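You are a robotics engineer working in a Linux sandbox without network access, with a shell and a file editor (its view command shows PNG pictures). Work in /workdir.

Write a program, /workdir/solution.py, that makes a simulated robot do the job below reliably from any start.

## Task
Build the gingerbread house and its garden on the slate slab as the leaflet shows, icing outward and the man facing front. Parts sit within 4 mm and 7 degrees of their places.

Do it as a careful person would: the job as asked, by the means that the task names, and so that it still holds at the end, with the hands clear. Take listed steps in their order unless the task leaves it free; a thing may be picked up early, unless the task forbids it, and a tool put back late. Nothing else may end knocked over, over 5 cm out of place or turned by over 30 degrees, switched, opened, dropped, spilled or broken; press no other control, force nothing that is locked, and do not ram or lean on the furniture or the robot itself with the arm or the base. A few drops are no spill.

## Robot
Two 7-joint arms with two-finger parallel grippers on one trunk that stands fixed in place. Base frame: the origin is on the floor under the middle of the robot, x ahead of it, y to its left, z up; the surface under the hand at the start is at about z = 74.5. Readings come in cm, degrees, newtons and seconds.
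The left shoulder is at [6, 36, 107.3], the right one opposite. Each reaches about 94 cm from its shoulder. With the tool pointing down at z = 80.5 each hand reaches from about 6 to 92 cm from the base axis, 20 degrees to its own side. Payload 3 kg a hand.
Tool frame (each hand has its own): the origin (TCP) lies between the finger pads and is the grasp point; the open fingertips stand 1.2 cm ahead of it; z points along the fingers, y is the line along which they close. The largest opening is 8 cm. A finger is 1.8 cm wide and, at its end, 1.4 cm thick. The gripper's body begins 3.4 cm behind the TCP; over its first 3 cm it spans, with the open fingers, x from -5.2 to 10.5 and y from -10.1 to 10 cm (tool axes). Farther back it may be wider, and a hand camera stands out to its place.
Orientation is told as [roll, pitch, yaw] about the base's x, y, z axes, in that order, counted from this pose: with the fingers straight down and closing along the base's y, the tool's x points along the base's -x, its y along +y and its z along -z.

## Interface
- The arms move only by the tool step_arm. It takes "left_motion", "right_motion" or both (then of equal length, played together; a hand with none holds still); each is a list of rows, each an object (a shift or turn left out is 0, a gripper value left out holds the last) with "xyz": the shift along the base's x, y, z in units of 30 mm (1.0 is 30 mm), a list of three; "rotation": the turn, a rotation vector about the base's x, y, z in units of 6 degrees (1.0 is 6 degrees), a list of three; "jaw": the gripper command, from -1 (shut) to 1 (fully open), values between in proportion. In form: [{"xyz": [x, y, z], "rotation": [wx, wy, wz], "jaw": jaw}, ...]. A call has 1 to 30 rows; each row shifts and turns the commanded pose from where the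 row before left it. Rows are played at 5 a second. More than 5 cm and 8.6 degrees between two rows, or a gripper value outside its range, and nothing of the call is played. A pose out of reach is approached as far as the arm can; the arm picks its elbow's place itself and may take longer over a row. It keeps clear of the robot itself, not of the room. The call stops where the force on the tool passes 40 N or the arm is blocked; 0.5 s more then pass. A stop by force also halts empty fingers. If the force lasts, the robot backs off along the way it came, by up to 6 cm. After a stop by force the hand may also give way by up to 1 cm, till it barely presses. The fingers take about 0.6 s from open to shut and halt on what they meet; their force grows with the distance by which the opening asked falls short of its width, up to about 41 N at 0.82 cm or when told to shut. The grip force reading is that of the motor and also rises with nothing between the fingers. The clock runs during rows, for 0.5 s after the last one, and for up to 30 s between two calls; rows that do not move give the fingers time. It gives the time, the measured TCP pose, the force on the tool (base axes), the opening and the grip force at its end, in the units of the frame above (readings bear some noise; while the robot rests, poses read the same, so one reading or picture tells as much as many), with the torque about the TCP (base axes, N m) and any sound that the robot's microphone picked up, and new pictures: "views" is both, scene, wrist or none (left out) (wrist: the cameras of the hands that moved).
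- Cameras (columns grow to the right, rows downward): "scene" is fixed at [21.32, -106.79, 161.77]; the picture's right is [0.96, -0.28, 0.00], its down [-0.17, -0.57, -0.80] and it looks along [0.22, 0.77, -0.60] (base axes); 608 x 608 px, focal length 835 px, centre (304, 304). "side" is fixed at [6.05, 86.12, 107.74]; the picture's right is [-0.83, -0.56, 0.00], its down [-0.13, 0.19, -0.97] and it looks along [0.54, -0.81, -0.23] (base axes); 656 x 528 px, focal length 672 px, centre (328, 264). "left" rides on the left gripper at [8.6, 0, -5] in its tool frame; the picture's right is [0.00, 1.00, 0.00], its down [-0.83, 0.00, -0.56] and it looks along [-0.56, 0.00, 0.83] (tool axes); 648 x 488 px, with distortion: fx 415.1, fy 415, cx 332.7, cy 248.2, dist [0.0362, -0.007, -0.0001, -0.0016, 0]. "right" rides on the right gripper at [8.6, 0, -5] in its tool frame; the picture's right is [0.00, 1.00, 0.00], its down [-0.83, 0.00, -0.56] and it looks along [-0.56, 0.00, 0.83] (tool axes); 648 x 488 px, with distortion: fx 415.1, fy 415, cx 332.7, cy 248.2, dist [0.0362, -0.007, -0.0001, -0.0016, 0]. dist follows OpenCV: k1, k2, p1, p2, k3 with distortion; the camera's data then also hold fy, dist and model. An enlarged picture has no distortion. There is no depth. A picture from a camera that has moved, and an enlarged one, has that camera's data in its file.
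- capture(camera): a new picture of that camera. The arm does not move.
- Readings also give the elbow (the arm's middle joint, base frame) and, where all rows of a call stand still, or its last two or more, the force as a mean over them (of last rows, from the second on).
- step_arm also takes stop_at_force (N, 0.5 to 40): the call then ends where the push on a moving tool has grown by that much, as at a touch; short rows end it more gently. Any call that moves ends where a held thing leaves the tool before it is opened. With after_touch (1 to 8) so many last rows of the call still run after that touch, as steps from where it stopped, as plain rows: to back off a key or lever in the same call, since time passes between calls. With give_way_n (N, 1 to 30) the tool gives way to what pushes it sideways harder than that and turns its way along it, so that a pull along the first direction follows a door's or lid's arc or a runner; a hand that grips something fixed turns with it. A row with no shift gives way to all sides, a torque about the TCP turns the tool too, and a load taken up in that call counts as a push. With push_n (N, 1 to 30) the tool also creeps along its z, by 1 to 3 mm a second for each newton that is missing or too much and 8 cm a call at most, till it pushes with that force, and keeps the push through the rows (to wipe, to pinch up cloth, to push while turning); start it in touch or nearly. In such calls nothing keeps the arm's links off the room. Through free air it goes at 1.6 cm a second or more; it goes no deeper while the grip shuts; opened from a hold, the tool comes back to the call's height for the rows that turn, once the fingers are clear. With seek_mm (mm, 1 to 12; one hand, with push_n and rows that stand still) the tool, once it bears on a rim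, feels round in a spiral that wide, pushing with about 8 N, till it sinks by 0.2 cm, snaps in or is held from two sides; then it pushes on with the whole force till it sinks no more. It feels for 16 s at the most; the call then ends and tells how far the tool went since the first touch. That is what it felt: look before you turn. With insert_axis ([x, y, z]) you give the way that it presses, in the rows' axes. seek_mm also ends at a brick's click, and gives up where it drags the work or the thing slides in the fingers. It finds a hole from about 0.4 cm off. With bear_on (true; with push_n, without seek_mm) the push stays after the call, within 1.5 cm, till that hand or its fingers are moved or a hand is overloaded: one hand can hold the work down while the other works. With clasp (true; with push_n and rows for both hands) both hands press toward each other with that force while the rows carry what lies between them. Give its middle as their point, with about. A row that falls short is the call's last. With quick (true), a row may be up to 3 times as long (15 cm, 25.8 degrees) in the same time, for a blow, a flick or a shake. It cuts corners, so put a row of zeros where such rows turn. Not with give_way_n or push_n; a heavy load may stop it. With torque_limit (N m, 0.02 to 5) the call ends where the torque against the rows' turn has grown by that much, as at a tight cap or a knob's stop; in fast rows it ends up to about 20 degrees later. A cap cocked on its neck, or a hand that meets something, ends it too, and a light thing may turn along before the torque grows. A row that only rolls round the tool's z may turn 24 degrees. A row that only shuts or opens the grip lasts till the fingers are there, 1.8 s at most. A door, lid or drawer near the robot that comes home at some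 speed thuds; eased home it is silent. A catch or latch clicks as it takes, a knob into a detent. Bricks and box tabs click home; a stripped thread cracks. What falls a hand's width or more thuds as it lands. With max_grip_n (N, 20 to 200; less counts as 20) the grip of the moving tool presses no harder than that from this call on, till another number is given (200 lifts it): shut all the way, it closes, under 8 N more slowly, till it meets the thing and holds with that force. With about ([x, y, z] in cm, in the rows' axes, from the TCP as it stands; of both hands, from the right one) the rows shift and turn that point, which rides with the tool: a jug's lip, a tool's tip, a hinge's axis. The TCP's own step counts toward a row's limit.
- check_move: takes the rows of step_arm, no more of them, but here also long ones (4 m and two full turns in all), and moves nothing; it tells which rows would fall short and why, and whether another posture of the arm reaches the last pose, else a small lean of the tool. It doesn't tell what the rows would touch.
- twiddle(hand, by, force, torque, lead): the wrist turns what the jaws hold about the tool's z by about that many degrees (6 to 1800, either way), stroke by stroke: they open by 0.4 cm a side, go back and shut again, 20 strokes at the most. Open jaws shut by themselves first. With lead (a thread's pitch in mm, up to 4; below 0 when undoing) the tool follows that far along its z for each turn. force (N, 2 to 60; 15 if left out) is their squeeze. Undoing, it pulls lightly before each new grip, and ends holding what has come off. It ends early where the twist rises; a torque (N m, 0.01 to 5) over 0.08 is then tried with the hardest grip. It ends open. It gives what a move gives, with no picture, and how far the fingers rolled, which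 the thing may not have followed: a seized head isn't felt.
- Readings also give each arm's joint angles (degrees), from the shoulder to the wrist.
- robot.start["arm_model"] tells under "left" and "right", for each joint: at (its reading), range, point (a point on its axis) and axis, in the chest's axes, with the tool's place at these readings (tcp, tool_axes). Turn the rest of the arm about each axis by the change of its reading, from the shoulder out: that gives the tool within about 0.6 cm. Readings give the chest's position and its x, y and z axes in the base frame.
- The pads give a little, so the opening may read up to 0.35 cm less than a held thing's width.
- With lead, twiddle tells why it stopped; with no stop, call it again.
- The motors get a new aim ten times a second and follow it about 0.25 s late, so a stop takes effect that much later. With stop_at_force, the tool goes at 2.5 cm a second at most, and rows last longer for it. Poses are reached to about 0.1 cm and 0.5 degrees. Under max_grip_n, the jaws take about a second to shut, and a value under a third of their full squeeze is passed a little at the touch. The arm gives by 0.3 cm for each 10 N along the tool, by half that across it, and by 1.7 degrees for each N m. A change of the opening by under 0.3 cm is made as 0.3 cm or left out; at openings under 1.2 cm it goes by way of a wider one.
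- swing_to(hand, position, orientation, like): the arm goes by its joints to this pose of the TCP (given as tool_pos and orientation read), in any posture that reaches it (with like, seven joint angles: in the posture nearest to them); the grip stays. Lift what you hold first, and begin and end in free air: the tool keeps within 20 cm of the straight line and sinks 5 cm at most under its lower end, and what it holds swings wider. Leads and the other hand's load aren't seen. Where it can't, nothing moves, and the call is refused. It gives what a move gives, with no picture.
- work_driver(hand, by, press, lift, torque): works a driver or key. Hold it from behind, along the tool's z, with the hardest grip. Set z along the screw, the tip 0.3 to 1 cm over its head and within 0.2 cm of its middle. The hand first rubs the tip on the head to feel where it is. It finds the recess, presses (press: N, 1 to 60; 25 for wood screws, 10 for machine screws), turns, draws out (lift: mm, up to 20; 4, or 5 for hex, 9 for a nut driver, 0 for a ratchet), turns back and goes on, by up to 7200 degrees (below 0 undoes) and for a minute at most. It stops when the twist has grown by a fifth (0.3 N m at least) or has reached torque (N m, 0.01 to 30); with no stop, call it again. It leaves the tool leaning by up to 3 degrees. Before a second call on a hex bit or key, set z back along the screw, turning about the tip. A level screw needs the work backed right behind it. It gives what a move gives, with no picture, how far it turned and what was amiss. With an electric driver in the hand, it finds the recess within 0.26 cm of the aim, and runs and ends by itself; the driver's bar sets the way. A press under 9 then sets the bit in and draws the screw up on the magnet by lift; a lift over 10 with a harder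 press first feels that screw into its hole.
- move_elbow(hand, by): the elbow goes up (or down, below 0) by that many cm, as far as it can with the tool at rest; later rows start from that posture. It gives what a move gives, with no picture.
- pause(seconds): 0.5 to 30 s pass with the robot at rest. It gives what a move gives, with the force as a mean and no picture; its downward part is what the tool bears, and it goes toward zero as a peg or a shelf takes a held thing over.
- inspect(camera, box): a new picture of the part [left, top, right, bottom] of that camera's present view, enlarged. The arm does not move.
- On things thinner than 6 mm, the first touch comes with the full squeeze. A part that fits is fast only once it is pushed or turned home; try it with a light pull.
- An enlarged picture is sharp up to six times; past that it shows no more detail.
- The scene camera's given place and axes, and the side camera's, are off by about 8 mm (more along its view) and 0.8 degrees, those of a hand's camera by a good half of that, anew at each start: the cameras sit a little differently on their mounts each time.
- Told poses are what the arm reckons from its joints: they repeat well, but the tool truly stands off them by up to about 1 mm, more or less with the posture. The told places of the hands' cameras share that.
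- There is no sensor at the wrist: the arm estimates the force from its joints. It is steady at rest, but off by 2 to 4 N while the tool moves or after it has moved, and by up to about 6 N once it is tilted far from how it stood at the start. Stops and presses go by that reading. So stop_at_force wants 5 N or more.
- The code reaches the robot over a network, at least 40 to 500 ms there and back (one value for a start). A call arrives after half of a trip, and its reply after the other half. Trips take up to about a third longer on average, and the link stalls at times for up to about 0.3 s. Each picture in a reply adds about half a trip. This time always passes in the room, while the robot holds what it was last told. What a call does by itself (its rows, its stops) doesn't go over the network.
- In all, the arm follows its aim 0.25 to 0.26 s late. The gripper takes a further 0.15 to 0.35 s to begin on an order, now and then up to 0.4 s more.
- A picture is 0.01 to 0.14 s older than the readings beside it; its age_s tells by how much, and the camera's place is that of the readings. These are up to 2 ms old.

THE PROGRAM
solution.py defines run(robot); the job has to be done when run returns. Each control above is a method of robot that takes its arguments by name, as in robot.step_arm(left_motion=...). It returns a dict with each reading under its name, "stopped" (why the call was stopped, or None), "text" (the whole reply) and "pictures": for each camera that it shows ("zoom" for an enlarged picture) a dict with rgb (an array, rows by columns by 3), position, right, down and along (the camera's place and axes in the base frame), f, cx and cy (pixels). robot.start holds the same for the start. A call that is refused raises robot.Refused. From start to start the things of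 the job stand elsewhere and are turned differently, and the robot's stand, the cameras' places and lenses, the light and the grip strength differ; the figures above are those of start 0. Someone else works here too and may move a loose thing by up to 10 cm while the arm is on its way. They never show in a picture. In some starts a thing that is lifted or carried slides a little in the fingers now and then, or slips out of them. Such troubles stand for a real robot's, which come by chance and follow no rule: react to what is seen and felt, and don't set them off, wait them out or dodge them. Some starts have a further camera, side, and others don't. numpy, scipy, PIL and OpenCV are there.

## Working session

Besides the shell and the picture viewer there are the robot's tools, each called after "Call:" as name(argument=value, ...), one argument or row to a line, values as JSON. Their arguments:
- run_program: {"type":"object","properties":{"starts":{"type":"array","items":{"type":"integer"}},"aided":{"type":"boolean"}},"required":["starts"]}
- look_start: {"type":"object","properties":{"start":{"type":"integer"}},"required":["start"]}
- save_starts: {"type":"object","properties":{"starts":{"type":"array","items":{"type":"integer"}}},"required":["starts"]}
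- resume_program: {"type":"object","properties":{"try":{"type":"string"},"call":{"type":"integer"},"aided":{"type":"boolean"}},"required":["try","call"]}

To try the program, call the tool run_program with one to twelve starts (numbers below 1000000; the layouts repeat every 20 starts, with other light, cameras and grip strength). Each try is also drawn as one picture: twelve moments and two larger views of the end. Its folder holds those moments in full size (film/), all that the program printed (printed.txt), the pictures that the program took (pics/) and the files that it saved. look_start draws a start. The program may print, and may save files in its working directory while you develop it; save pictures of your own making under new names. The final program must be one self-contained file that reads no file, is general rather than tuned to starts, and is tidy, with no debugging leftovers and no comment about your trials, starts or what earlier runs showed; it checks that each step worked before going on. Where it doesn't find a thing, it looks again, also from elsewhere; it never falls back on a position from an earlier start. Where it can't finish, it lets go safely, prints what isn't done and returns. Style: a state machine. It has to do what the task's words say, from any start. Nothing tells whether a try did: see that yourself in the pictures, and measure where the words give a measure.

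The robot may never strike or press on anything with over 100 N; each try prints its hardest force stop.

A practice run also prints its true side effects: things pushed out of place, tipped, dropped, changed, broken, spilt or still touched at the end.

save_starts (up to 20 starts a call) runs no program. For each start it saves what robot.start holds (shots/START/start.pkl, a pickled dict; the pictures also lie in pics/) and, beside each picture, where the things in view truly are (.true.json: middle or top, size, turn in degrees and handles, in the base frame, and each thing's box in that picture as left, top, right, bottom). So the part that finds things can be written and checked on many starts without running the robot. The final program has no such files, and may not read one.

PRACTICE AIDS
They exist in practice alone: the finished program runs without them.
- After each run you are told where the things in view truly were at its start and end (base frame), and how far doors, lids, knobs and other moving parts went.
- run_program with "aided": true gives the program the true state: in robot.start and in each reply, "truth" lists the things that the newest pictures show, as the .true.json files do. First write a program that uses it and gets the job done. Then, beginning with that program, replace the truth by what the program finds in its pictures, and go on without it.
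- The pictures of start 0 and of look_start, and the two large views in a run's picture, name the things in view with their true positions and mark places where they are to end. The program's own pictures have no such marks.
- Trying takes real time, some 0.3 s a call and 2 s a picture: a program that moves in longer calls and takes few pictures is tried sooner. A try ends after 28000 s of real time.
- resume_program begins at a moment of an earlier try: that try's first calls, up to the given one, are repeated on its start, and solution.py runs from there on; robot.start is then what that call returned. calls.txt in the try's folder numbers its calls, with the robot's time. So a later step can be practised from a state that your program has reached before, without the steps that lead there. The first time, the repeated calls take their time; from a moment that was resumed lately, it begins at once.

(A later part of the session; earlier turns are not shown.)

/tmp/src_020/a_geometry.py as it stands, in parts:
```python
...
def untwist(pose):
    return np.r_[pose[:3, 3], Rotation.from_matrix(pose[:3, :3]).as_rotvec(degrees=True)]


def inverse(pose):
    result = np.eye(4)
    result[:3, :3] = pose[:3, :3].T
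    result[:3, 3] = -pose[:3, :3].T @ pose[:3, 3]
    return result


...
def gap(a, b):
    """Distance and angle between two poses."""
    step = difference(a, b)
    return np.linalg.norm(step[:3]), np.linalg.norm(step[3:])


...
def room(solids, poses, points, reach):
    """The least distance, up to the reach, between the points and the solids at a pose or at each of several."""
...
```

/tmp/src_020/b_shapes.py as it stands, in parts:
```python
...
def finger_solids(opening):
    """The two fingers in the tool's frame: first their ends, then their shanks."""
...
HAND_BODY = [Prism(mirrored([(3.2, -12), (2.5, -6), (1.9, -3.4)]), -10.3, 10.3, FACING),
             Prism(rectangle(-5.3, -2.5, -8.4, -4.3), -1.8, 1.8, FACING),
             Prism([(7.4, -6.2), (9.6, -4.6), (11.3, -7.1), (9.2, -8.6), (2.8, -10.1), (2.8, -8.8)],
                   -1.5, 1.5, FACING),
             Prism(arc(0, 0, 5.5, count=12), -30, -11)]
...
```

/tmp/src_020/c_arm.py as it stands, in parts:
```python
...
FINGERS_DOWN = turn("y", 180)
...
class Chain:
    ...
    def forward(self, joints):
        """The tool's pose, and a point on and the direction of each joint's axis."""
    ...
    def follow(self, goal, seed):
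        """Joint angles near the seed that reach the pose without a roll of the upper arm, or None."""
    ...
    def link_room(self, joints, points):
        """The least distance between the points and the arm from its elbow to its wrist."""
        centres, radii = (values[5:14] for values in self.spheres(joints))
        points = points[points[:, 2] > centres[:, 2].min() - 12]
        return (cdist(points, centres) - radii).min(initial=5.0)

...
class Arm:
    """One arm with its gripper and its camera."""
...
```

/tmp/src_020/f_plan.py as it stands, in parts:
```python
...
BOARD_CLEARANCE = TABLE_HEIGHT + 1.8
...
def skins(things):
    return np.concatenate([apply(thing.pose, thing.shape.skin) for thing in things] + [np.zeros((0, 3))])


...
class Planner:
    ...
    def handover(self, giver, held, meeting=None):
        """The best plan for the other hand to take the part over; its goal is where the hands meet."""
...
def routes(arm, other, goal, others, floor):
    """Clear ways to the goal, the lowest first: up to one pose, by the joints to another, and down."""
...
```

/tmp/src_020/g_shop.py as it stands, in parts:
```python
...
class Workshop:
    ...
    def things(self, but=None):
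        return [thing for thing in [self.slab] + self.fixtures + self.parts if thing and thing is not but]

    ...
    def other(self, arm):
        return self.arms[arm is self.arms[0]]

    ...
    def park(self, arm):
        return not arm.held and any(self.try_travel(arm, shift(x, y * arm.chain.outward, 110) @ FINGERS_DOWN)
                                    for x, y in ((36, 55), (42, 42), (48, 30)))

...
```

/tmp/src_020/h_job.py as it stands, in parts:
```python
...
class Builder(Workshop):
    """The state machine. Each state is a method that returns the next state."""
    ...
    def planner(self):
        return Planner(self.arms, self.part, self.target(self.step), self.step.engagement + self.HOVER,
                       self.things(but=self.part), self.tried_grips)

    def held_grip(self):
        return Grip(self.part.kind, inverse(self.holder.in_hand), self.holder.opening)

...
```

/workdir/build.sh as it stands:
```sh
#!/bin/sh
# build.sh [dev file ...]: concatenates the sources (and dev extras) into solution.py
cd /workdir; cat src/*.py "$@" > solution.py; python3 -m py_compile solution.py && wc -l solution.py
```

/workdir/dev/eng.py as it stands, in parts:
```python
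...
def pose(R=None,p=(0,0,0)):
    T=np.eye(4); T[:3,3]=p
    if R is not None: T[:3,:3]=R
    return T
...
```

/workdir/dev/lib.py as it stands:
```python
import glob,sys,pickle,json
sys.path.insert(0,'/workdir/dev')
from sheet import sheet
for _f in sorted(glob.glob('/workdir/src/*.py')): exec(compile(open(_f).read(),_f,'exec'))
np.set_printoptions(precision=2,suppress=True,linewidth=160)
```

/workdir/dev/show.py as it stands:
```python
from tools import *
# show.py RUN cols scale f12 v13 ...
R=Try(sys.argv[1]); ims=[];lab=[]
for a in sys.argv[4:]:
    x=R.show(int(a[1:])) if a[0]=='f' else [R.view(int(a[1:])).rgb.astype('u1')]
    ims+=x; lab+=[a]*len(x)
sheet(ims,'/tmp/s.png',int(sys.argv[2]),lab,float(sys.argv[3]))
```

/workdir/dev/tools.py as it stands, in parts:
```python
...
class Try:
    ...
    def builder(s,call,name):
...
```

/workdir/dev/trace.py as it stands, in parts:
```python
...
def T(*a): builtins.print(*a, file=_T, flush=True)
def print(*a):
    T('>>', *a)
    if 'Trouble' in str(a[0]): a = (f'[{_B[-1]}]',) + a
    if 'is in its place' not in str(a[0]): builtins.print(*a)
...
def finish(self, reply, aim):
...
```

```bash
cd /workdir && export PYTHONPATH=dev:/tmp:$PYTHONPATH && python3 dev/show.py 020_start37 4 0.7 v193 v196 v198 v200 v201 v203 v204 v205 v206 v209 v214 v216; sed -n '505,526p' runs/020_start37/calls.txt | cut -c1-260
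```

```text
505 910.3 s capture
506 912.2 s step_arm
507 914.1 s step_arm
508 939.9 s step_arm
509 946.5 s swing_to
510 949.5 s step_arm
511 953.8 s swing_to
512 954.1 s capture
513 954.2 s capture
514 954.4 s inspect
515 976.7 s step_arm
516 981.4 s swing_to
517 985.4 s step_arm
518 985.5 s capture
519 986.4 s step_arm
520 988.6 s step_arm
521 988.7 s capture
522 991.0 s step_arm
523 992.3 s step_arm
524 998.3 s step_arm
525 1001.8 s swing_to
526 1003.4 s step_arm
```

View /tmp/s.png

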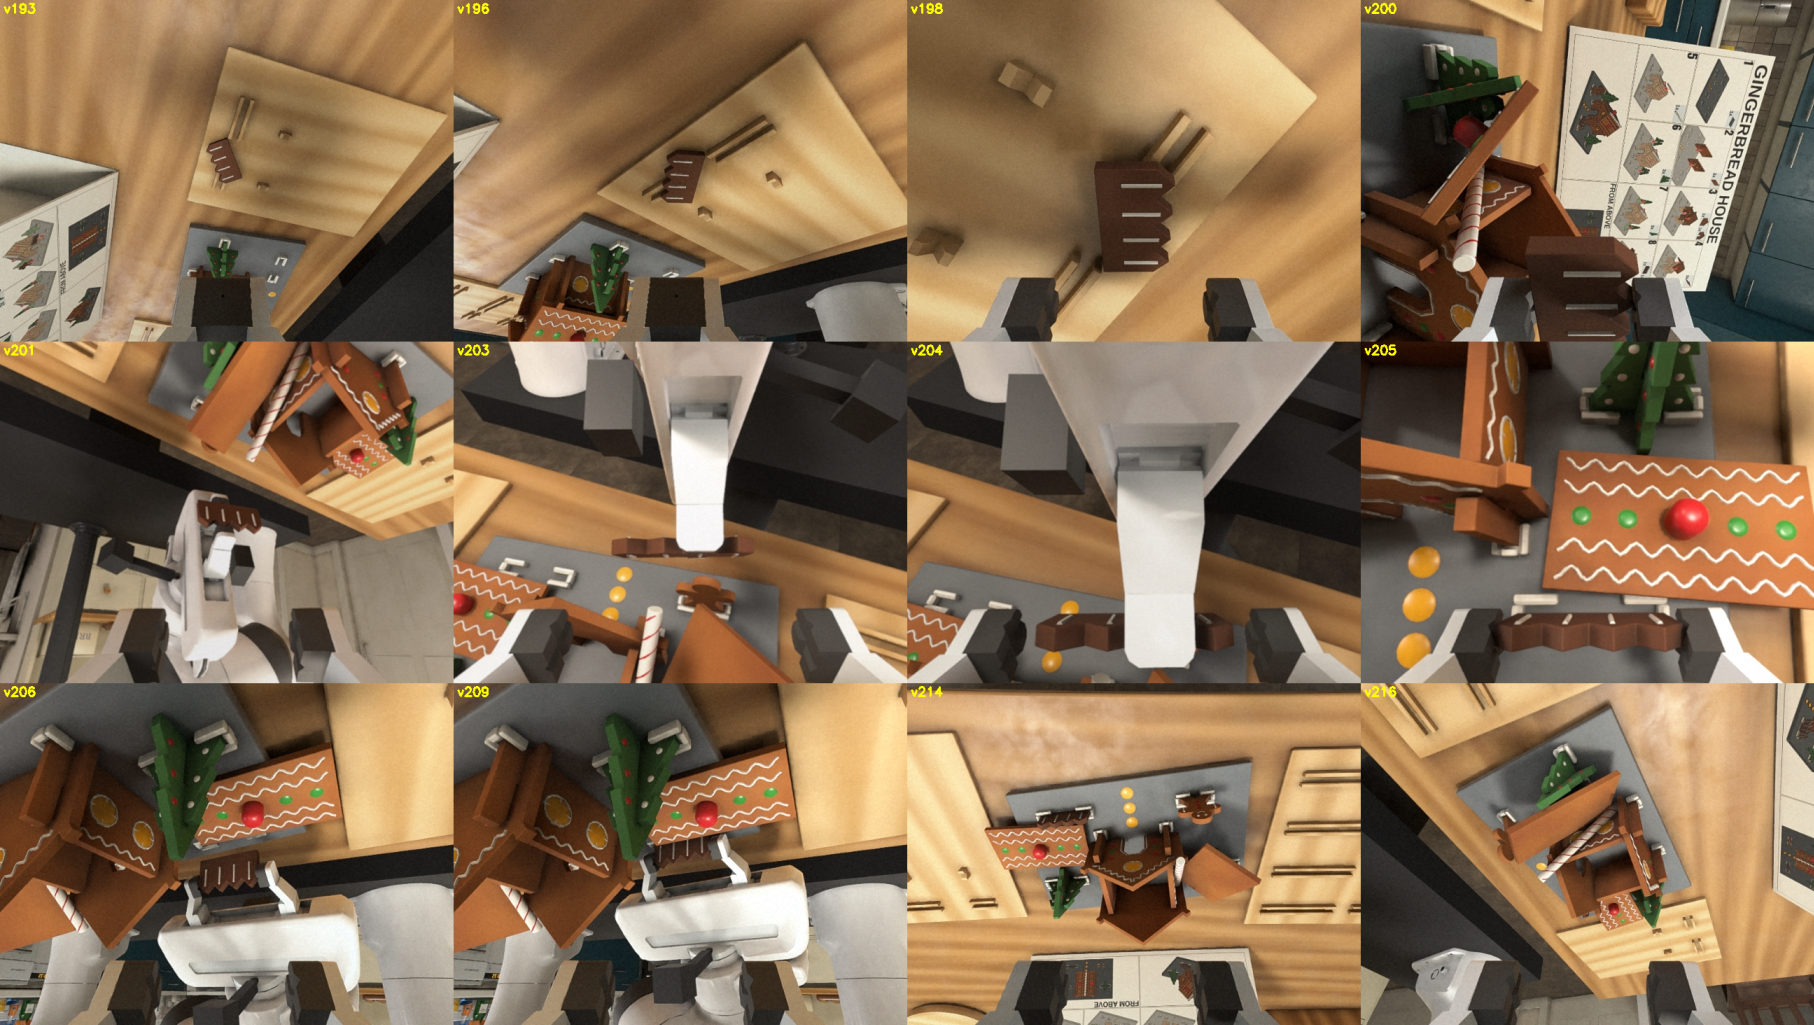

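```bash
cd /workdir && export PYTHONPATH=dev:/tmp:$PYTHONPATH && ls runs/020_start37 runs/020_start37/film && cat > /tmp/r1.py <<'E'
from tools import *
R=Try('020_start37')
B=R.builder(507,'present')
g=B.holder
plan=B.planner().handover(g,B.held_grip())
goal=plan.goal@inverse(g.in_hand)
print('from',untwist(g.aim@FINGERS_DOWN),g.joints)
print('goal',untwist(goal@FINGERS_DOWN))
ways=routes(g,B.other(g),goal,B.things(but=g.held),BOARD_CLEARANCE)
start,end,last=next(ways)
first=g.chain.follow(start,g.joints)
print('start',start[:3,3],first,'end',end[:3,3],last)
print('actual',R.log['views'][200]['joints'],R.log['views'][200]['poses']['right'][:3,3],R.log['views'][200]['poses']['left'][:3,3])
around=skins([t for t in B.parts if t is not g.held])
for u in np.linspace(0,1,21):
    j=first+(last-first)*u; T=g.chain.forward(j)[0]
    print(round(u,2),T[:3,3],T[:3,2],round(room(HAND_BODY+finger_solids(3.2),T,around,10),1),round(g.chain.link_room(j,around),1))
pickle.dump((first,last),open('/tmp/fl.pkl','wb'))
o=B.other(g); print('left from',o.aim[:3,3],o.joints)
E
python3 /tmp/r1.py
```

```text
runs/020_start37:
calls.txt
film
film.png
log.pkl
pics
printed.txt
solution.py
trace.txt

runs/020_start37/film:
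00_0s.png
01_40s.png
02_115s.png
03_169s.png
04_267s.png
05_384s.png
06_598s.png
07_820s.png
08_1044s.png
09_1225s.png
10_1513s.png
11_1689s.png
from [ 57.65 -34.32  79.74   8.65   4.58 -50.14] [  1.6  24.5  -0.1 131.9  22.5  25.5  31.1]
goal [ 39.63   0.45  91.86  58.51 -40.97 -61.32]
start [ 57.65 -34.32  85.74] [  0.7   15.95  -0.1  133.38  18.01  32.31  35.5 ] end [39.63  0.45 97.86] [  53.52   -6.39   -0.    151.39 -128.83   40.96 -118.93]
actual {'left': array([  17.3,    8.3,    3.2,  113.7,   27. ,   75.8, -130.5]), 'right': array([  51.1,    3.6,    4. ,  150.5, -133.9,   47.6, -110.2])} [39.63  0.45 91.79] [ 52.53   9.91 103.38]
0.0 [ 57.65 -34.31  85.74] [-0.01  0.16 -0.99] 10.0 5.0
0.05 [ 56.92 -32.38  86.07] [-0.03  0.1  -0.99] 10.0 5.0
0.1 [ 56.18 -30.57  86.42] [-0.04  0.03 -1.  ] 8.7 5.0
0.15 [ 55.42 -28.85  86.79] [-0.03 -0.04 -1.  ] 6.1 5.0
0.2 [ 54.68 -27.21  87.19] [-0.01 -0.12 -0.99] 5.5 5.0
0.25 [ 53.95 -25.64  87.62] [ 0.02 -0.18 -0.98] 5.5 5.0
0.3 [ 53.26 -24.12  88.08] [ 0.07 -0.24 -0.97] 5.1 5.0
0.35 [ 52.58 -22.62  88.58] [ 0.13 -0.29 -0.95] 4.9 5.0
0.4 [ 51.94 -21.12  89.12] [ 0.2  -0.33 -0.92] 5.0 5.0
0.45 [ 51.3 -19.6  89.7] [ 0.28 -0.36 -0.89] 5.1 5.0
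0.5 [ 50.67 -18.05  90.31] [ 0.36 -0.37 -0.86] 5.2 5.0
0.55 [ 50.02 -16.45  90.97] [ 0.44 -0.36 -0.82] 5.0 5.0
0.6 [ 49.34 -14.78  91.66] [ 0.53 -0.34 -0.78] 4.4 5.0
0.65 [ 48.59 -13.05  92.39] [ 0.61 -0.31 -0.73] 3.9 5.0
0.7 [ 47.76 -11.24  93.14] [ 0.68 -0.25 -0.68] 3.6 5.0
0.75 [46.82 -9.37 93.92] [ 0.75 -0.18 -0.63] 3.2 5.0
0.8 [45.74 -7.45 94.71] [ 0.81 -0.1  -0.58] 3.6 5.0
0.85 [44.51 -5.48 95.51] [ 0.85 -0.01 -0.53] 4.6 5.0
0.9 [43.09 -3.49 96.3 ] [ 0.87  0.09 -0.48] 5.9 5.0
0.95 [41.47 -1.5  97.09] [ 0.88  0.2  -0.43] 7.4 5.0
1.0 [39.63  0.45 97.86] [ 0.87  0.32 -0.38] 9.1 5.0
left from [ 36.  55. 110.] [-32.7 -36.1   0.1 148.5   0.3  67.6 -32.6]
```

```bash
cd /workdir && cat > dev/swings.py <<'E'

def run(robot):
    b = Builder(robot); L, A = b.arms
    def sw(j, tag):
        j = np.array(j, float); goal = A.chain.forward(j)[0]; j0 = A.joints
        t0 = robot.pause(seconds=0.5)['clock']
        o = Rotation.from_matrix((goal @ FINGERS_DOWN)[:3, :3]).as_euler("xyz", degrees=True)
        try: r = robot.swing_to(hand='right', position=list(goal[:3, 3]), orientation=list(o), like=list(j))
        except robot.Refused as e: T(tag, 'refused', e); return
        A.finish(r, goal); d = A.joints - j0
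        T(tag, 'max', round(np.abs(d).max()), 'norm', round(np.linalg.norm(d)), 'dist', round(gap(A.chain.forward(j0)[0], goal)[0]), 'time', round(r['clock'] - t0, 1), 'miss', A.joints - j, r['stopped'], r['text'][:100].replace('\n', '|') if tag == 'the swing' else '')
    b.park(L)
    first = np.array([0.7, 15.95, -0.1, 133.38, 18.01, 32.31, 35.5]); last = np.array([53.52, -6.39, 0, 151.39, -128.83, 40.96, -118.93])
    high = np.array([0.7, -10, 0, 130, 18, 55, 35.5])
    sw(high, 'high')
    for d in (20, 60, 154):
        sw(high - [0, 0, 0, 0, 0, 0, d], f'j7 {d}'); sw(high, 'back')
    sw(high - [0, 0, 0, 0, 147, 0, 0], f'j5'); sw(high, 'back')
    sw(high + [53, 0, 0, 0, 0, 0, 0], f'j1'); sw(high, 'back')
    sw(first, 'first'); sw(last, 'the swing'); sw(first, 'the swing back')
    for u in np.linspace(0, 1, 9)[1:]: sw(first + (last - first) * u, f'leg {u}')
E
./build.sh dev/trace.py dev/swings.py
```

```text
2421 solution.py
```

Call:
run_program(
  starts=[37],
  aided=true,
)

```text
start 37: the program ran to its end; ended at 77 s after 45 calls; force stops 0; side effects: none; picture: runs/021_start37/film.png
truly, at the start (base frame, cm): slate slab middle [46.5, -6.4, 75.6], turned -82.0 degrees; gingerbread wall middle [36.0, 20.2, 78.3], turned -89.0 degrees; gingerbread door gable middle [50.5, 20.4, 80.9], turned -89.0 degrees; short biscuit tree middle [35.9, 31.7, 78.3], turned -89.0 degrees; tall biscuit tree middle [50.4, 31.9, 79.3], turned -89.0 degrees; gingerbread roof middle [39.4, -32.2, 76.4], turned -86.0 degrees; gingerbread wall middle [43.0, 20.3, 78.3], turned -89.0 degrees; gingerbread plain gable middle [58.5, 20.5, 80.9], turned -89.0 degrees; short biscuit tree middle [42.9, 31.8, 78.3], turned -89.0 degrees; tall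 biscuit tree middle [58.4, 32.0, 79.3], turned -89.0 degrees; gingerbread roof middle [39.1, -48.4, 76.4], turned -81.0 degrees; gingerbread man middle [57.4, -31.5, 78.6], turned -86.0 degrees; chocolate biscuit fence middle [58.1, -41.5, 77.0], turned -86.0 degrees; candy stick middle [51.3, -36.9, 76.6], turned 5.0 degrees; gingerbread leaflet middle [80.4, -5.5, 87.8], turned -87.0 degrees; first biscuit board middle [47.5, 24.4, 75.3], turned -89.0 degrees
truly, at the end (base frame, cm): slate slab middle [46.5, -6.4, 75.6], turned -82.0 degrees; gingerbread wall middle [36.0, 20.2, 78.3], turned -89.0 degrees; gingerbread door gable middle [50.5, 20.4, 80.9], turned -89.0 degrees; short biscuit tree middle [35.9, 31.7, 78.3], turned -89.0 degrees; tall biscuit tree middle [50.4, 31.9, 79.3], turned -89.0 degrees; gingerbread roof middle [39.4, -32.2, 76.4], turned -86.0 degrees; gingerbread wall middle [43.0, 20.3, 78.3], turned -89.0 degrees; gingerbread plain gable middle [58.5, 20.5, 80.9], turned -89.0 degrees; short biscuit tree middle [42.9, 31.8, 78.3], turned -89.0 degrees; tall biscuit tree middle [58.4, 32.0, 79.3], turned -89.0 degrees; gingerbread roof middle [39.1, -48.4, 76.4], turned -81.0 degrees; gingerbread man middle [57.4, -31.5, 78.6], turned -86.0 degrees; chocolate biscuit fence middle [58.1, -41.5, 77.0], turned -86.0 degrees; candy stick middle [51.3, -36.9, 76.6], turned 5.0 degrees; first biscuit board middle [47.5, 24.4, 75.3], turned -89.0 degrees; gingerbread leaflet middle [80.4, -5.5, 87.8], turned -87.0 degrees
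```

```bash
cd /workdir && cat runs/021_start37/trace.txt | cut -c1-260
```

```text
high max 22 norm 39 dist 12 time 1.2 miss [ 2.1 -0.1 -2.   0.1 -0.4 -0.3  0.8] None 
j7 20 max 21 norm 21 dist 0 time 1.3 miss [ 3.7  0.  -3.5  0.  -0.5 -0.3  0.1] None 
back max 20 norm 21 dist 0 time 1.3 miss [ 2.1  0.2 -1.9 -0.3 -0.7  0.1  0.6] None 
j7 60 max 60 norm 61 dist 0 time 2.2 miss [ 2.2  0.1 -2.2 -0.1 -0.4  0.   0.1] None 
back max 60 norm 60 dist 0 time 2.2 miss [-2.2  0.1  2.1 -0.1  0.3  0.1 -0.2] None 
j7 154 max 153 norm 153 dist 0 time 4.4 miss [ 4.2  0.1 -4.1 -0.1 -0.7  0.   0.6] None 
back max 153 norm 154 dist 0 time 4.5 miss [-2.5  0.   2.4 -0.1  0.4  0.1 -0.1] None 
j5 max 148 norm 148 dist 23 time 4.2 miss [-3.8  0.1  3.6 -0.1 -0.1 -0.3  0.6] None 
back max 147 norm 147 dist 23 time 4.3 miss [ 2.   0.  -1.9  0.  -0.5 -0.2  0.2] None 
j1 max 48 norm 49 dist 46 time 2.2 miss [-2.5  0.   2.4  0.   0.6 -0.1 -0.6] None 
back max 50 norm 51 dist 46 time 2.3 miss [ 0.   0.   0.  -0.1 -0.1 -0.1 -0.1] None 
first max 26 norm 34 dist 23 time 1.5 miss [-0.1  -0.05  0.1  -0.08  0.19  0.09 -0.2 ] None 
the swing max 154 norm 220 dist 41 time 4.4 miss [-4.82 -0.01  5.    0.01  0.03 -0.06  0.53] None clock: 52.3|left_tool_pos: [35.97, 55.0, 110.02]|left_orientation: [0.2, 0.0, -0.1]|left_ft_force: [
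the swing back max 153 norm 220 dist 41 time 4.5 miss [ 2.3   0.15 -2.3  -0.28  1.19  0.39 -0.9 ] None 
leg 0.125 max 20 norm 28 dist 5 time 1.2 miss [ 0.5   0.14 -0.41 -0.33 -0.16  0.41  0.2 ] None 
leg 0.25 max 19 norm 28 dist 5 time 1.3 miss [-2.    0.04  1.97 -0.08 -0.8   0.23  0.31] None 
leg 0.375 max 19 norm 27 dist 4 time 1.2 miss [-4.71  0.03  4.76 -0.13 -1.25  0.55  0.91] None 
leg 0.5 max 20 norm 27 dist 4 time 1.3 miss [-7.81  0.02  7.75 -0.08 -0.59  0.26  0.12] None 
leg 0.625 max 20 norm 27 dist 5 time 1.2 miss [-11.01   0.11  11.04  -0.14  -0.03   0.28  -0.48] None 
leg 0.75 max 19 norm 27 dist 5 time 1.3 miss [-14.42   0.    14.33  -0.09  -0.08  -0.3   -0.18] None 
leg 0.875 max 19 norm 34 dist 6 time 1.3 miss [-2.72 -0.    2.71  0.06 -0.12 -0.08  0.03] None 
leg 1.0 max 19 norm 27 dist 7 time 1.3 miss [-7.12 -0.01  7.1  -0.19  0.03 -0.66  0.33] None 
```

```bash
cd /workdir && export PYTHONPATH=dev:/tmp:$PYTHONPATH && cat > /tmp/r2.py <<'E'
from tools import *
rows=[]
for d in sorted(glob.glob('/workdir/runs/020_*')+glob.glob('/workdir/runs/016_*')):
    L=pickle.load(open(d+'/log.pkl','rb'))
    C={int(l.split()[0]):(float(l.split()[1]),l.split()[3]) for l in open(d+'/calls.txt') if l.split()[0].isdigit()}
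    for s in L['states']:
        if s['name'] in('carry','present'):
            c=s['call']; k=[i for i,a in enumerate(s['arms']) if a['held'] is not None]
            if not k or C.get(c+1,(0,''))[1]!='step_arm' or C.get(c+2,(0,''))[1]!='swing_to' or s['view']>=len(L['views']): continue
            v=L['views'][s['view']]
            if v['state']!=s['name']: continue
            side=['left','right'][k[0]]; dq=v['joints'][side]-s['arms'][k[0]]['joints']
            rows.append((np.abs(dq).max(),C[c+2][0]-C[c+1][0],d[-11:],s['name'],c,dq.round()))
X=np.array([r[:2] for r in rows]); 
print(len(rows),np.polyfit(X[:,0],X[:,1],1))
res=X[:,1]-(0.8+0.0235*X[:,0])
print(np.percentile(res,[5,25,50,75,90,95,99]))
for i in np.argsort(-res)[:16]: print(round(res[i],1),rows[i])
E
python3 /tmp/r2.py
```

```text
207 [0.02 1.52]
[-1.04  0.    0.23  0.5   0.92  1.02  1.32]
2.1 (np.float64(156.4), 6.600000000000023, '020_start37', 'present', 507, array([  50.,  -21.,    4.,   19., -156.,   22., -141.]))
1.5 (np.float64(124.4), 5.199999999999989, '020_start34', 'carry', 286, array([ -11.,    1.,   -3.,   -7., -124.,   74.,  -84.]))
1.3 (np.float64(88.3), 4.2000000000000455, '016_start28', 'carry', 444, array([  3., -11.,  25.,  29., -75., -35., -88.]))
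1.2 (np.float64(29.299999999999997), 2.6999999999999886, '016_start28', 'carry', 122, array([ 27.,   5.,  -1., -19.,   1.,  14.,  29.]))
1.2 (np.float64(90.1), 4.100000000000023, '020_start32', 'carry', 491, array([ -8., -25.,  29.,  56., -72., -48., -90.]))
1.1 (np.float64(29.0), 2.6000000000000227, '020_start32', 'carry', 169, array([26., -2.,  1., -7., -0.,  9., 29.]))
1.1 (np.float64(55.3), 3.2000000000000455, '016_start29', 'carry', 324, array([ 55.,  30.,   0., -54.,  23.,  31.,  20.]))
1.1 (np.float64(34.099999999999994), 2.6999999999999886, '020_start36', 'carry', 169, array([ 29.,  15.,  -1., -34.,  -1.,  19.,  33.]))
1.1 (np.float64(107.60000000000001), 4.400000000000091, '020_start38', 'carry', 443, array([   6.,  -12.,   15.,   29.,  -64.,  -43., -108.]))
1.1 (np.float64(23.000000000000004), 2.4000000000000057, '020_start35', 'carry', 122, array([ 23.,   5.,   2., -18.,  -0.,  14.,  23.]))
1.0 (np.float64(37.300000000000004), 2.699999999999932, '020_start38', 'carry', 412, array([37., -2.,  2.,  3., -1., -0., 30.]))
1.0 (np.float64(93.2), 4.0, '016_start20', 'carry', 447, array([ 15., -15.,  14.,  33., -64., -38., -93.]))
1.0 (np.float64(34.300000000000004), 2.6000000000000227, '016_start14', 'carry', 122, array([ 34.,   3.,   2., -16.,  -0.,  13.,  34.]))
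1.0 (np.float64(34.5), 2.5999999999999943, '016_start16', 'carry', 123, array([ 28.,  15.,   0., -34.,   0.,  20.,  31.]))
1.0 (np.float64(39.400000000000006), 2.7000000000000455, '020_start40', 'carry', 418, array([39.,  0.,  0., -2., -1.,  1., 37.]))
1.0 (np.float64(69.3), 3.3999999999999773, '016_start30', 'carry', 456, array([ 15., -17.,  20.,  35., -65., -33., -69.]))
```

```bash
cd /workdir && export PYTHONPATH=dev:/tmp:$PYTHONPATH && cat >> /tmp/r2.py <<'E'
print()
for i,r in enumerate(rows):
    if 'start37' in r[2] or r[0]>100: print(round(res[i],1),round(r[0]),round(r[1],1),*r[2:])
E
python3 /tmp/r2.py | tail -n +19; cat > /tmp/r3.py <<'E'
from tools import *
R=Try('020_start37')
B=R.builder(507,'present')
g=B.holder;o=B.other(g)
around=skins([t for t in B.parts if t is not g.held])
v=R.log['views'][200]
goal=v['poses']['left']
g.joints=v['joints']['right']; g.pose=g.aim=v['poses']['right']; g.held.pose=g.pose@g.in_hand
start,end,last=next(routes(o,g,goal,B.things(),BOARD_CLEARANCE))
first=o.joints
print(start[:3,3],end[:3,3],last,v['joints']['left'])
for u in np.linspace(0,1,11):
    j=first+(last-first)*u; T=o.chain.forward(j)[0]
    print(round(u,2),T[:3,3],T[:3,2],round(room(HAND_BODY+finger_solids(8),T,around,15),1),round(o.chain.link_room(j,around),1))
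print('right at meeting',room(HAND_BODY+finger_solids(3.2),g.pose,around,15))
E
python3 /tmp/r3.py
```

```text
0.1 110 3.5 016_start14 carry 156 [  31.    7.    5.  -24.  -44.   30. -110.]
-1.0 142 3.1 016_start14 carry 189 [  2.  -7.  68. -29. -65.  -7. 142.]
0.1 113 3.6 016_start16 carry 157 [  28.   21.    1.  -47.  -43.   42. -113.]
0.4 144 4.6 016_start16 carry 190 [-19. -42.   2.  58.  35. -19. 144.]
0.2 151 4.6 016_start16 carry 284 [ -18.    0.   -1.   -3. -151.   64.  -68.]
-0.4 143 3.8 016_start16 carry 449 [  70.  -23.  -26.   40. -143.  -46.   -8.]
0.6 159 5.1 016_start20 carry 89 [  50.   11.   -4.  -17.  -68.   -6. -159.]
0.3 147 4.5 016_start20 carry 156 [  27.   -4.    3.   -4.   -2.    8. -147.]
-0.9 127 2.9 016_start20 carry 187 [ 54.  28.   0. -65. -34.  42. 127.]
0.1 205 5.7 016_start20 carry 219 [ 16.   5.  -1. -26.  -8.  13. 205.]
0.1 144 4.3 016_start23 carry 157 [  27.   -2.    4.   -9.   -1.   10. -144.]
0.5 125 4.2 016_start23 carry 190 [-19. -35.  -1.  40.  40.  -1. 125.]
-1.5 170 3.3 016_start23 carry 251 [  31.  -11.    6.   -4.  -72.    3. -170.]
-0.0 151 4.3 016_start24 carry 156 [  26.    2.    3.  -14.   -1.   12. -151.]
-1.9 151 2.5 016_start24 carry 189 [ 67.  24. -26. -61.  20.  12. 151.]
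0.5 169 5.3 016_start26 carry 90 [  43.   15.   -3.  -22.  -68.   -8. -169.]
0.0 156 4.5 016_start26 carry 155 [  26.    2.   -0.  -14.   -0.   12. -156.]
-1.8 148 2.5 016_start26 carry 186 [ 18.  17.   1. -46.   4.   7. 148.]
0.0 114 3.5 016_start27 carry 156 [  40.    8.   -7.  -26.  -40.   31. -114.]
-1.3 134 2.6 016_start27 carry 344 [ -13.    1.   -3.   -7. -134.   76.  -78.]
0.4 123 4.1 016_start28 carry 155 [  27.   12.    1.  -32.  -37.   32. -123.]
0.1 105 3.4 016_start28 carry 186 [ 56.  13.  -2. -41. -66.  14. 105.]
-2.4 196 3.0 016_start29 carry 88 [ 29.  12.  13. -16. -81.  -8. 196.]
0.1 158 4.6 016_start29 carry 157 [  24.   -1.    6.   -8.   -3.   10. -158.]
-0.2 101 3.0 016_start29 carry 224 [ 40.   5.   5. -23. 101.   5. -28.]
-1.9 182 3.2 016_start29 carry 259 [  32.   -4.    0.  -14.  -56.    9. -182.]
0.5 181 5.5 016_start30 carry 91 [  51.   18.  -13.  -27.  -68.   -3. -181.]
0.4 159 4.9 016_start30 carry 166 [ 21.   2.   2. -11.  40.  -2. 159.]
-0.4 159 4.1 016_start30 carry 197 [ 52.  22.   4. -56. -10.  40. 159.]
0.3 218 6.2 016_start30 carry 229 [ 30.   2.  -4. -20.   5.   4. 218.]
0.1 149 4.4 016_start31 carry 157 [  24.    2.    0.  -14.   -0.   13. -149.]
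-1.1 135 2.9 016_start31 carry 188 [ 49.  26.  -0. -62. -20.  37. 135.]
-0.0 184 5.1 016_start31 carry 221 [ 17.   4.  -5. -24.  -5.  21. 184.]
0.6 110 4.0 016_start31 carry 448 [  12.  -17.   15.   39.  -61.  -45. -110.]
0.1 168 4.8 020_start32 carry 137 [ 40.  16.  -5. -28. -47.   2. 168.]
0.3 131 4.2 020_start32 carry 204 [  28.    7.    2.  -23.  -33.   29. -131.]
-0.0 116 3.5 020_start32 carry 235 [  44.    8.   -1.  -33. -116.   35.   83.]
0.3 117 3.8 020_start32 carry 392 [ 29.  -3.  -3.  -5.   2.   9. 117.]
0.7 100 3.9 020_start33 carry 563 [  17.  -19.   14.   41.  -60.  -44. -100.]
-1.0 138 3.0 020_start34 carry 191 [ 12.  -1.  60. -29. -59.  -2. 138.]
1.5 124 5.2 020_start34 carry 286 [ -11.    1.   -3.   -7. -124.   74.  -84.]
0.7 105 4.0 020_start34 carry 348 [ 81.  -8. -38. -10.  28.  11. 105.]
-0.0 117 3.5 020_start34 carry 450 [-72. -38. 117.  34. -39. -47. -99.]
0.2 133 4.1 020_start35 carry 155 [  27.   15.    1.  -38.  -36.   37. -133.]
-0.5 138 3.5 020_start35 carry 186 [ 62.   8.  -0. -31. -24.  26. 138.]
0.2 112 3.6 020_start35 carry 343 [ 25.   4.   0. -18.  -0.  14. 112.]
0.6 145 4.8 020_start36 carry 237 [-21. -42.   5.  58.  34. -19. 145.]
0.3 163 4.9 020_start36 carry 331 [ -67.    2.   46.    7.  -60.   40. -163.]
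0.6 134 4.5 020_start36 present 490 [  -4.   -4.    4.    0.   78.   30. -134.]
-0.1 59 2.1 020_start37 carry 60 [-21. -12.  -2.  20.   1.  -8.  59.]
0.2 78 2.8 020_start37 carry 93 [  8.  32.   0. -57.  36.  25.  78.]
-0.1 37 1.6 020_start37 carry 125 [ 20.   7.   8. -22.  -2.  14.  37.]
0.0 115 3.5 020_start37 carry 159 [  28.   12.    1.  -33.  -39.   34. -115.]
0.6 66 2.9 020_start37 carry 218 [ 64.  25.   2. -59.  -6.  58.  66.]
-0.0 47 1.9 020_start37 carry 250 [-11. -13.  -3.   1. -22.  47.   5.]
0.2 54 2.3 020_start37 carry 312 [-22. -30.   1.  54. -11. -27. -19.]
-0.1 67 2.3 020_start37 carry 343 [-43. -34.   3.  56.  20.  -9. -67.]
0.0 127 3.8 020_start37 carry 374 [ 31.   1.  -1. -16.  -0.  14. 127.]
0.3 43 2.1 020_start37 carry 446 [43. -3.  1.  5. -0. -1. 40.]
2.1 156 6.6 020_start37 present 507 [  50.  -21.    4.   19. -156.   22. -141.]
0.1 117 3.6 020_start37 carry 525 [  40.    4.   -5.    6. -117.  -53.  -77.]
0.3 70 2.7 020_start37 carry 566 [ 30.  28.  -4. -63. -70.  68.  -1.]
0.2 21 1.5 020_start37 carry 586 [  5. -12.  -1.  19. -14. -21.  12.]
-0.0 146 4.2 020_start37 carry 647 [-21. -17.  -1.  14.   1.   9. 146.]
-0.4 54 1.7 020_start37 carry 700 [  2.   8.   3. -27.  51. -11. -54.]
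-0.3 54 1.8 020_start37 carry 732 [  4.  -1.  -3.   1.  54.  -5. -53.]
-1.0 152 3.4 020_start37 carry 768 [  -1.   -0.    3.    0.  -38.   -5. -152.]
0.2 116 3.7 020_start38 carry 155 [  28.   19.   -0.  -45.  -36.   40. -116.]
0.1 252 6.8 020_start38 carry 219 [ 38.   5.   2. -23.  42.   7. 252.]
1.1 108 4.4 020_start38 carry 443 [   6.  -12.   15.   29.  -64.  -43. -108.]
0.1 120 3.7 020_start39 carry 159 [  30.   10.    1.  -29.  -36.   32. -120.]
-0.7 121 2.9 020_start39 carry 191 [ 62.  14.  -1. -41. -41.  32. 121.]
0.0 199 5.5 020_start39 carry 224 [ 26.  -3.  -2. -14.   2.  12. 199.]
0.4 159 4.9 020_start40 carry 93 [  50.   12.   -4.  -17.  -68.   -6. -159.]
0.0 147 4.3 020_start40 carry 160 [  28.   -4.    2.   -4.   -2.    8. -147.]
-1.2 128 2.6 020_start40 carry 192 [ 54.  28.   0. -65. -34.  42. 128.]
0.1 125 3.8 020_start40 carry 351 [ 34.  -8.  -0.  -0.   2.   8. 125.]
0.0 140 4.1 020_start41 carry 157 [  26.   28.    2.  -60.  -38.   43. -140.]
-0.1 176 4.8 020_start41 carry 378 [ -45.  -56.    3.   82.   72.    6. -176.]
-2.4 181 2.7 020_start42 carry 91 [ 42.  24.  -5. -40. -67.   5. 181.]
0.1 128 3.9 020_start42 carry 160 [  31.   19.    1.  -44.  -40.   36. -128.]
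-1.1 140 3.0 020_start42 carry 191 [ 53.   8.   1. -32.  -7.   0. 140.]
-0.0 145 4.2 020_start43 carry 159 [  29.   -2.    2.   -8.   -1.   10. -145.]
0.6 124 4.3 020_start43 carry 193 [-20. -34.  -1.  40.  41.  -1. 124.]
-0.0 133 3.9 020_start43 carry 373 [ 26.  -6.  11.  -4.  -2.  10. 133.]
-0.2 128 3.6 020_start43 carry 476 [ -84.  -41.  128.   36.  -26.  -48. -110.]
[ 36.  55. 110.] [ 52.53   9.91 103.38] [  20.38    8.25    0.    113.67   27.41   76.01 -130.76] [  17.3    8.3    3.2  113.7   27.    75.8 -130.5]
0.0 [ 35.92  55.07 109.97] [ 0. -0. -1.] 15.0 5.0
0.1 [ 39.34  52.3  109.92] [-0.01 -0.06 -1.  ] 15.0 5.0
0.2 [ 42.55  49.05 109.73] [-0.02 -0.11 -0.99] 15.0 5.0
0.3 [ 45.47  45.35 109.42] [-0.05 -0.16 -0.99] 15.0 5.0
0.4 [ 48.04  41.21 108.96] [-0.08 -0.2  -0.98] 15.0 5.0
0.5 [ 50.19  36.67 108.37] [-0.12 -0.24 -0.96] 15.0 5.0
0.6 [ 51.85  31.78 107.64] [-0.16 -0.27 -0.95] 15.0 5.0
0.7 [ 52.96  26.59 106.78] [-0.22 -0.3  -0.93] 15.0 5.0
0.8 [ 53.47  21.16 105.78] [-0.27 -0.32 -0.91] 15.0 5.0
0.9 [ 53.34  15.57 104.64] [-0.33 -0.33 -0.88] 15.0 5.0
1.0 [ 52.53   9.91 103.38] [-0.39 -0.33 -0.86] 15.0 5.0
right at meeting 5.10920616391789
```

```bash
cd /workdir && cat > dev/legs.py <<'E'

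_swing = Arm.swing
def swing(self, goal, joints, splits=3):
    if _B[-1] != 'present' or not self.held or splits < 3:
        j0, t0 = self.joints, self.robot.r.start['clock']
        return _swing(self, goal, joints, splits)
    T('   LEGS', self.joints, joints, goal[:3, 3])
    for q in np.linspace(self.joints, joints, 9)[1:-1]:
        t0 = _LOG['clock']; _swing(self, self.chain.forward(q)[0], q, 0); T('   leg', self.joints, round(_LOG['clock'] - t0, 1))
        self.robot.capture(camera='scene')
    return _swing(self, goal, joints, 0)
Arm.swing = swing
E
./build.sh dev/trace.py dev/legs.py; grep -n -B3 -A12 "Trouble" runs/020_start36/trace.txt | cut -c1-220 | head -60
```

```text
2412 solution.py
22-   fit#19 slab v[9] agree 0.61 seen 644 [-0.04 -0.07  0.05 -0.1   0.3  -0.01]
23-   fit#20 slab v[10] agree 0.68 seen 540 [ 0.01  0.01 -0.   -0.06  0.07 -0.03]
24-   fit#21 slab v[11] agree 0.56 seen 831 [0.   0.   0.03 0.09 0.22 0.03]
25:>> Trouble: the pictures of the slab don't agree
26-recover [] call 40 t 70.2 real 64
27-find_slab [] call 41 t 70.2 real 68
28-   identify#22 v[12] 0/1 7s 
29-   identify#23 v[13] 1/1 5s slab [ 41.5 -11.6  75.5] up [ 0. -0.  1.]
30-calibrate [] call 46 t 87.7 real 90
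31-   fit#24 slab v[14] agree 0.36 seen 822 [-0.28 -0.16 -0.03 -0.04  0.07 -0.23]
32-   fit#25 slab v[15] agree 0.51 seen 567 [-0.06 -0.01 -0.05  0.07  0.43 -0.05]
33-   fit#26 slab v[16] agree 0.38 seen 617 [-0.02 -0.01  0.02 -0.45  0.55 -0.14]
34-   fit#27 slab v[17] agree 0.41 seen 576 [-0.02 -0.03 -0.04 -0.03 -0.04  0.1 ]
35-   fit#28 slab v[18] agree 0.38 seen 837 [ 0.14 -0.1  -0.05 -0.3   0.1  -0.06]
36-   fit#29 slab v[19] agree 0.60 seen 832 [ 0.02  0.06 -0.06  0.1  -0.14  0.04]
37-   fit#30 slab v[20] agree 0.60 seen 600 [-0.03 -0.03 -0.01 -0.    0.04  0.08]
--
356-carry [right tall tree] call 434 t 804.9 real 1186
357-   setting left [-0.    0.17  5.23] w 3.28 tilt 15 15 drop 0.05 cost 0.2 0s
358-   STOP left stopped (left hand): the held thing left the tool; the commanded pose is now the measured  [] [0.9, 0.0, 0.3] left to go [ -4.65 -51.15   9.96] w 0.62
359:>> Trouble: the left arm was stopped on its way
360-recover [right tall tree] call 438 t 812.6 real 1196
361:>> Trouble: the tall tree slipped out of the fingers
362-recover [right tall tree] call 439 t 812.6 real 1199
363-search [right tall tree] call 440 t 812.6 real 1201
364-   fit#187 slab v[166] agree 0.41 seen 124 [ 0.06  0.2  -0.16 -0.02  0.   -0.09]
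365-   fit#188 slab v[167] agree 0.35 seen 48 [ 0.   -0.05  0.01 -0.01 -0.    0.01]
366-   fit#189 slab v[168] agree 0.66 seen 167 [-0.09  0.04  0.16 -0.08 -0.03  0.05]
367-   fit#190 slab v[169] agree 0.00 seen 6 [-0.04 -0.03 -0.01 -0.    0.    0.01]
368-   identify#191 v[166, 167, 168, 169] 1/1 2s tall tree [50.9 28.9 79.4] up [-0.01  0.    1.  ]
369-   fit#192 stick v[166, 167, 168, 169] agree 0.00 seen 0 [0. 0. 0. 0. 0. 0.]
370-   fit#193 tall tree v[166, 167, 168, 169] agree 0.57 seen 46 [-0.06 -0.25  0.07 -0.53  0.1  -0.41]
371-   fit#194 tall tree v[166, 167, 168, 169] agree 0.38 seen 379 [ 0.    0.   -0.01 -0.61  0.37 -0.13]
372-   fit#195 man v[166, 167, 168, 169] agree 0.00 seen 0 [0. 0. 0. 0. 0. 0.]
373-   fit#196 man v[166, 167, 168, 169] agree 0.00 seen 0 [0. 0. 0. 0. 0. 0.]
--
393-carry [right tall tree] call 465 t 880.8 real 1287
394-   setting left [ 0.   -0.17  5.23] w 3.25 tilt 15 15 drop 0.05 cost 0.2 0s
395-   STOP left stopped (left hand): the held thing left the tool; the commanded pose is now the measured  ['heard: thud'] [0.4, 0.1, -0.1] left to go [ -7.13 -47.97   9.07] w 1.6
396:>> Trouble: the left arm was stopped on its way
397-recover [right tall tree] call 468 t 887.5 real 1297
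398:>> Trouble: the tall tree slipped out of the fingers
399-recover [right tall tree] call 469 t 887.5 real 1299
400-search [right tall tree] call 470 t 887.5 real 1302
401-   fit#206 slab v[176] agree 0.39 seen 117 [ 0.   -0.2  -0.01  0.01  0.03 -0.07]
402-   fit#207 slab v[177] agree 0.49 seen 131 [-0.14 -0.04 -0.09 -0.02  0.01  0.08]
403-   fit#208 slab v[178] agree 0.64 seen 158 [-0.18  0.01 -0.01 -0.05 -0.01 -0.01]
404-   fit#209 slab v[179] agree 0.00 seen 12 [-0.06 -0.04 -0.02 -0.    0.    0.02]
405-   identify#210 v[176, 177, 178, 179] 1/1 4s tall tree [61.5 25.4 74.6] up [ 0.01 -1.    0.  ]
406-   fit#211 stick v[176, 177, 178, 179] agree 0.00 seen 0 [0. 0. 0. 0. 0. 0.]
407-   fit#212 tall tree v[176, 177, 178, 179] agree 0.48 seen 124 [ 0.04 -0.06 -0.19  0.9   0.22 -0.91]
408-   fit#213 man v[176, 177, 178, 179] agree 0.00 seen 0 [0. 0. 0. 0. 0. 0.]
409-   fit#214 man v[176, 177, 178, 179] agree 0.00 seen 0 [0. 0. 0. 0. 0. 0.]
410-   fit#215 short tree v[176, 177, 178, 179] agree 0.00 seen 0 [0. 0. 0. 0. 0. 0.]
--
464-   fit#239 slab v[202, 203] agree 0.70 seen 318 [-0.03 -0.08 -0.06 -0.04  0.03 -0.02]
465-   fit#240 slab v[201] agree 0.59 seen 344 [-0.04 -0.02 -0.01  0.01  0.01 -0.01]
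466-   fit#241 tall tree v[201, 203] agree 0.36 seen 253 [ 0.14  0.04  0.06 -0.16 -0.67  0.25]
467:>> Trouble: the right tall tree is not seen in its place
468-recover [right tall tree] call 540 t 1068.9 real 1612
```

Call:
run_program(
  starts=[37],
)

```text
start 37: the program ran to its end; ended at 969 s after 548 calls; force stops 0; side effects: none; picture: runs/022_start37/film.png
truly, at the start (base frame, cm): slate slab middle [46.5, -6.4, 75.6], turned -82.0 degrees; gingerbread wall middle [36.0, 20.2, 78.3], turned -89.0 degrees; gingerbread door gable middle [50.5, 20.4, 80.9], turned -89.0 degrees; short biscuit tree middle [35.9, 31.7, 78.3], turned -89.0 degrees; tall biscuit tree middle [50.4, 31.9, 79.3], turned -89.0 degrees; gingerbread roof middle [39.4, -32.2, 76.4], turned -86.0 degrees; gingerbread wall middle [43.0, 20.3, 78.3], turned -89.0 degrees; gingerbread plain gable middle [58.5, 20.5, 80.9], turned -89.0 degrees; short biscuit tree middle [42.9, 31.8, 78.3], turned -89.0 degrees; tall biscuit tree middle [58.4, 32.0, 79.3], turned -89.0 degrees; gingerbread roof middle [39.1, -48.4, 76.4], turned -81.0 degrees; gingerbread man middle [57.4, -31.5, 78.6], turned -86.0 degrees; chocolate biscuit fence middle [58.1, -41.5, 77.0], turned -86.0 degrees; candy stick middle [51.3, -36.9, 76.6], turned 5.0 degrees; gingerbread leaflet middle [80.4, -5.5, 87.8], turned -87.0 degrees; first biscuit board middle [47.5, 24.4, 75.3], turned -89.0 degrees
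truly, at the end (base frame, cm): slate slab middle [46.5, -6.4, 75.6], turned -82.0 degrees; gingerbread wall middle [48.3, -1.5, 78.9], turned -172.0 degrees; gingerbread door gable middle [44.5, -6.7, 81.5], turned -82.0 degrees; short biscuit tree middle [48.9, 5.3, 78.9], turned -82.0 degrees; tall biscuit tree middle [48.9, 5.3, 79.9], turned -172.0 degrees; gingerbread roof middle [49.5, -9.5, 85.6], turned -82.0 degrees; gingerbread wall middle [49.6, -10.5, 78.9], turned 8.0 degrees; gingerbread plain gable middle [53.4, -5.4, 81.5], turned 98.0 degrees; short biscuit tree middle [52.0, -17.0, 78.9], turned -82.0 degrees; tall biscuit tree middle [52.0, -17.1, 79.9], turned -171.0 degrees; gingerbread roof middle [48.5, -2.5, 85.6], turned -82.0 degrees; gingerbread man middle [38.4, 1.1, 79.2], turned -82.0 degrees; chocolate biscuit fence middle [40.7, -15.8, 77.6], turned 98.0 degrees; candy stick middle [49.0, -6.0, 87.7], turned -82.0 degrees; second biscuit board middle [46.9, -38.2, 75.4], turned -86.0 degrees
[carry] Trouble: the right hand was stopped on its way up
[recover] Trouble: the roof slipped out of the fingers
[carry] Trouble: the roof slipped out of the fingers
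The house and its garden are built.
```

```bash
cd /workdir && cat runs/016_start25/printed.txt; grep -n "\[fence\]" runs/016_start25/trace.txt; grep -n "mounts" runs/016_start25/trace.txt | cut -c1-400; cat dev/prep.py
```

```text
[carry] Trouble: the roof slipped out of the fingers
[carry] Trouble: the short tree slipped out of the fingers
The house and its garden are built.
465:locate [fence] call 514 t 889.8 real 1452
468:decide [fence] call 518 t 897.1 real 1459
470:reach [fence] call 518 t 897.1 real 1482
472:grasp [fence] call 521 t 922.1 real 1497
475:lift [fence] call 525 t 925.4 real 1502
476:carry [fence] call 526 t 929.2 real 1504
481:align [fence] call 533 t 945.0 real 1529
482:insert [fence] call 534 t 947.1 real 1530
487:release [fence] call 540 t 951.8 real 1539
488:check [fence] call 542 t 956.7 real 1543
493:choose [fence] call 545 t 956.7 real 1546
507:mounts [array([ 0.11,  0.08, -0.12, -0.27, -0.58, -0.08]), array([-0.29, -0.34,  0.71, -0.22, -0.21,  0.09])] casts [array([0.09, 0.06], dtype=float32), array([0.08, 0.05], dtype=float32)] slab [ 46.08  -5.74  75.9    0.     0.   -87.79]
# prep.py RUN CALL STATE -> /tmp/prep.py : a dev hook that loads the builder's state of that moment
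from tools import *
import base64
R=Try(sys.argv[1]); B=R.builder(int(sys.argv[2]),sys.argv[3])
st=pickle.load(open(f"/workdir/shots/{int(R.dir.split('start')[-1].split('_')[0])%20}/start.pkl",'rb'))
D=dict(slab=B.slab.pose.tolist(),parts=[(t.kind,t.pose.tolist()) for t in B.parts],fixtures=[(t.kind,t.pose.tolist()) for t in B.fixtures if t],
  arms=[dict(mount=a.mount.tolist(),cast=list(map(float,a.cast)),aim=a.aim.tolist(),held=B.parts.index(a.held) if a.held else None,in_hand=a.in_hand.tolist() if a.held else None) for a in B.arms],
  step=B.steps.index(B.step),part=B.parts.index(B.part) if B.part else None)
open('/tmp/prep.py','w').write(f'''
_D={D!r}
def _prepare(b):
    b.slab=Thing('slab',np.array(_D['slab'])); b.parts=[Thing(k,np.array(p)) for k,p in _D['parts']]; b.fixtures=[Thing(k,np.array(p)) for k,p in _D['fixtures']]
    for a,d in zip(b.arms,_D['arms']):
        a.mount,a.cast,a.aim=np.array(d['mount']),np.array(d['cast']),np.array(d['aim'])
        if d['held'] is not None: a.held,a.in_hand=b.parts[d['held']],np.array(d['in_hand'])
    b.step=b.steps[_D['step']]; b.part=None if _D['part'] is None else b.parts[_D['part']]
    b.find_slab=b.{sys.argv[3]}
''')
```

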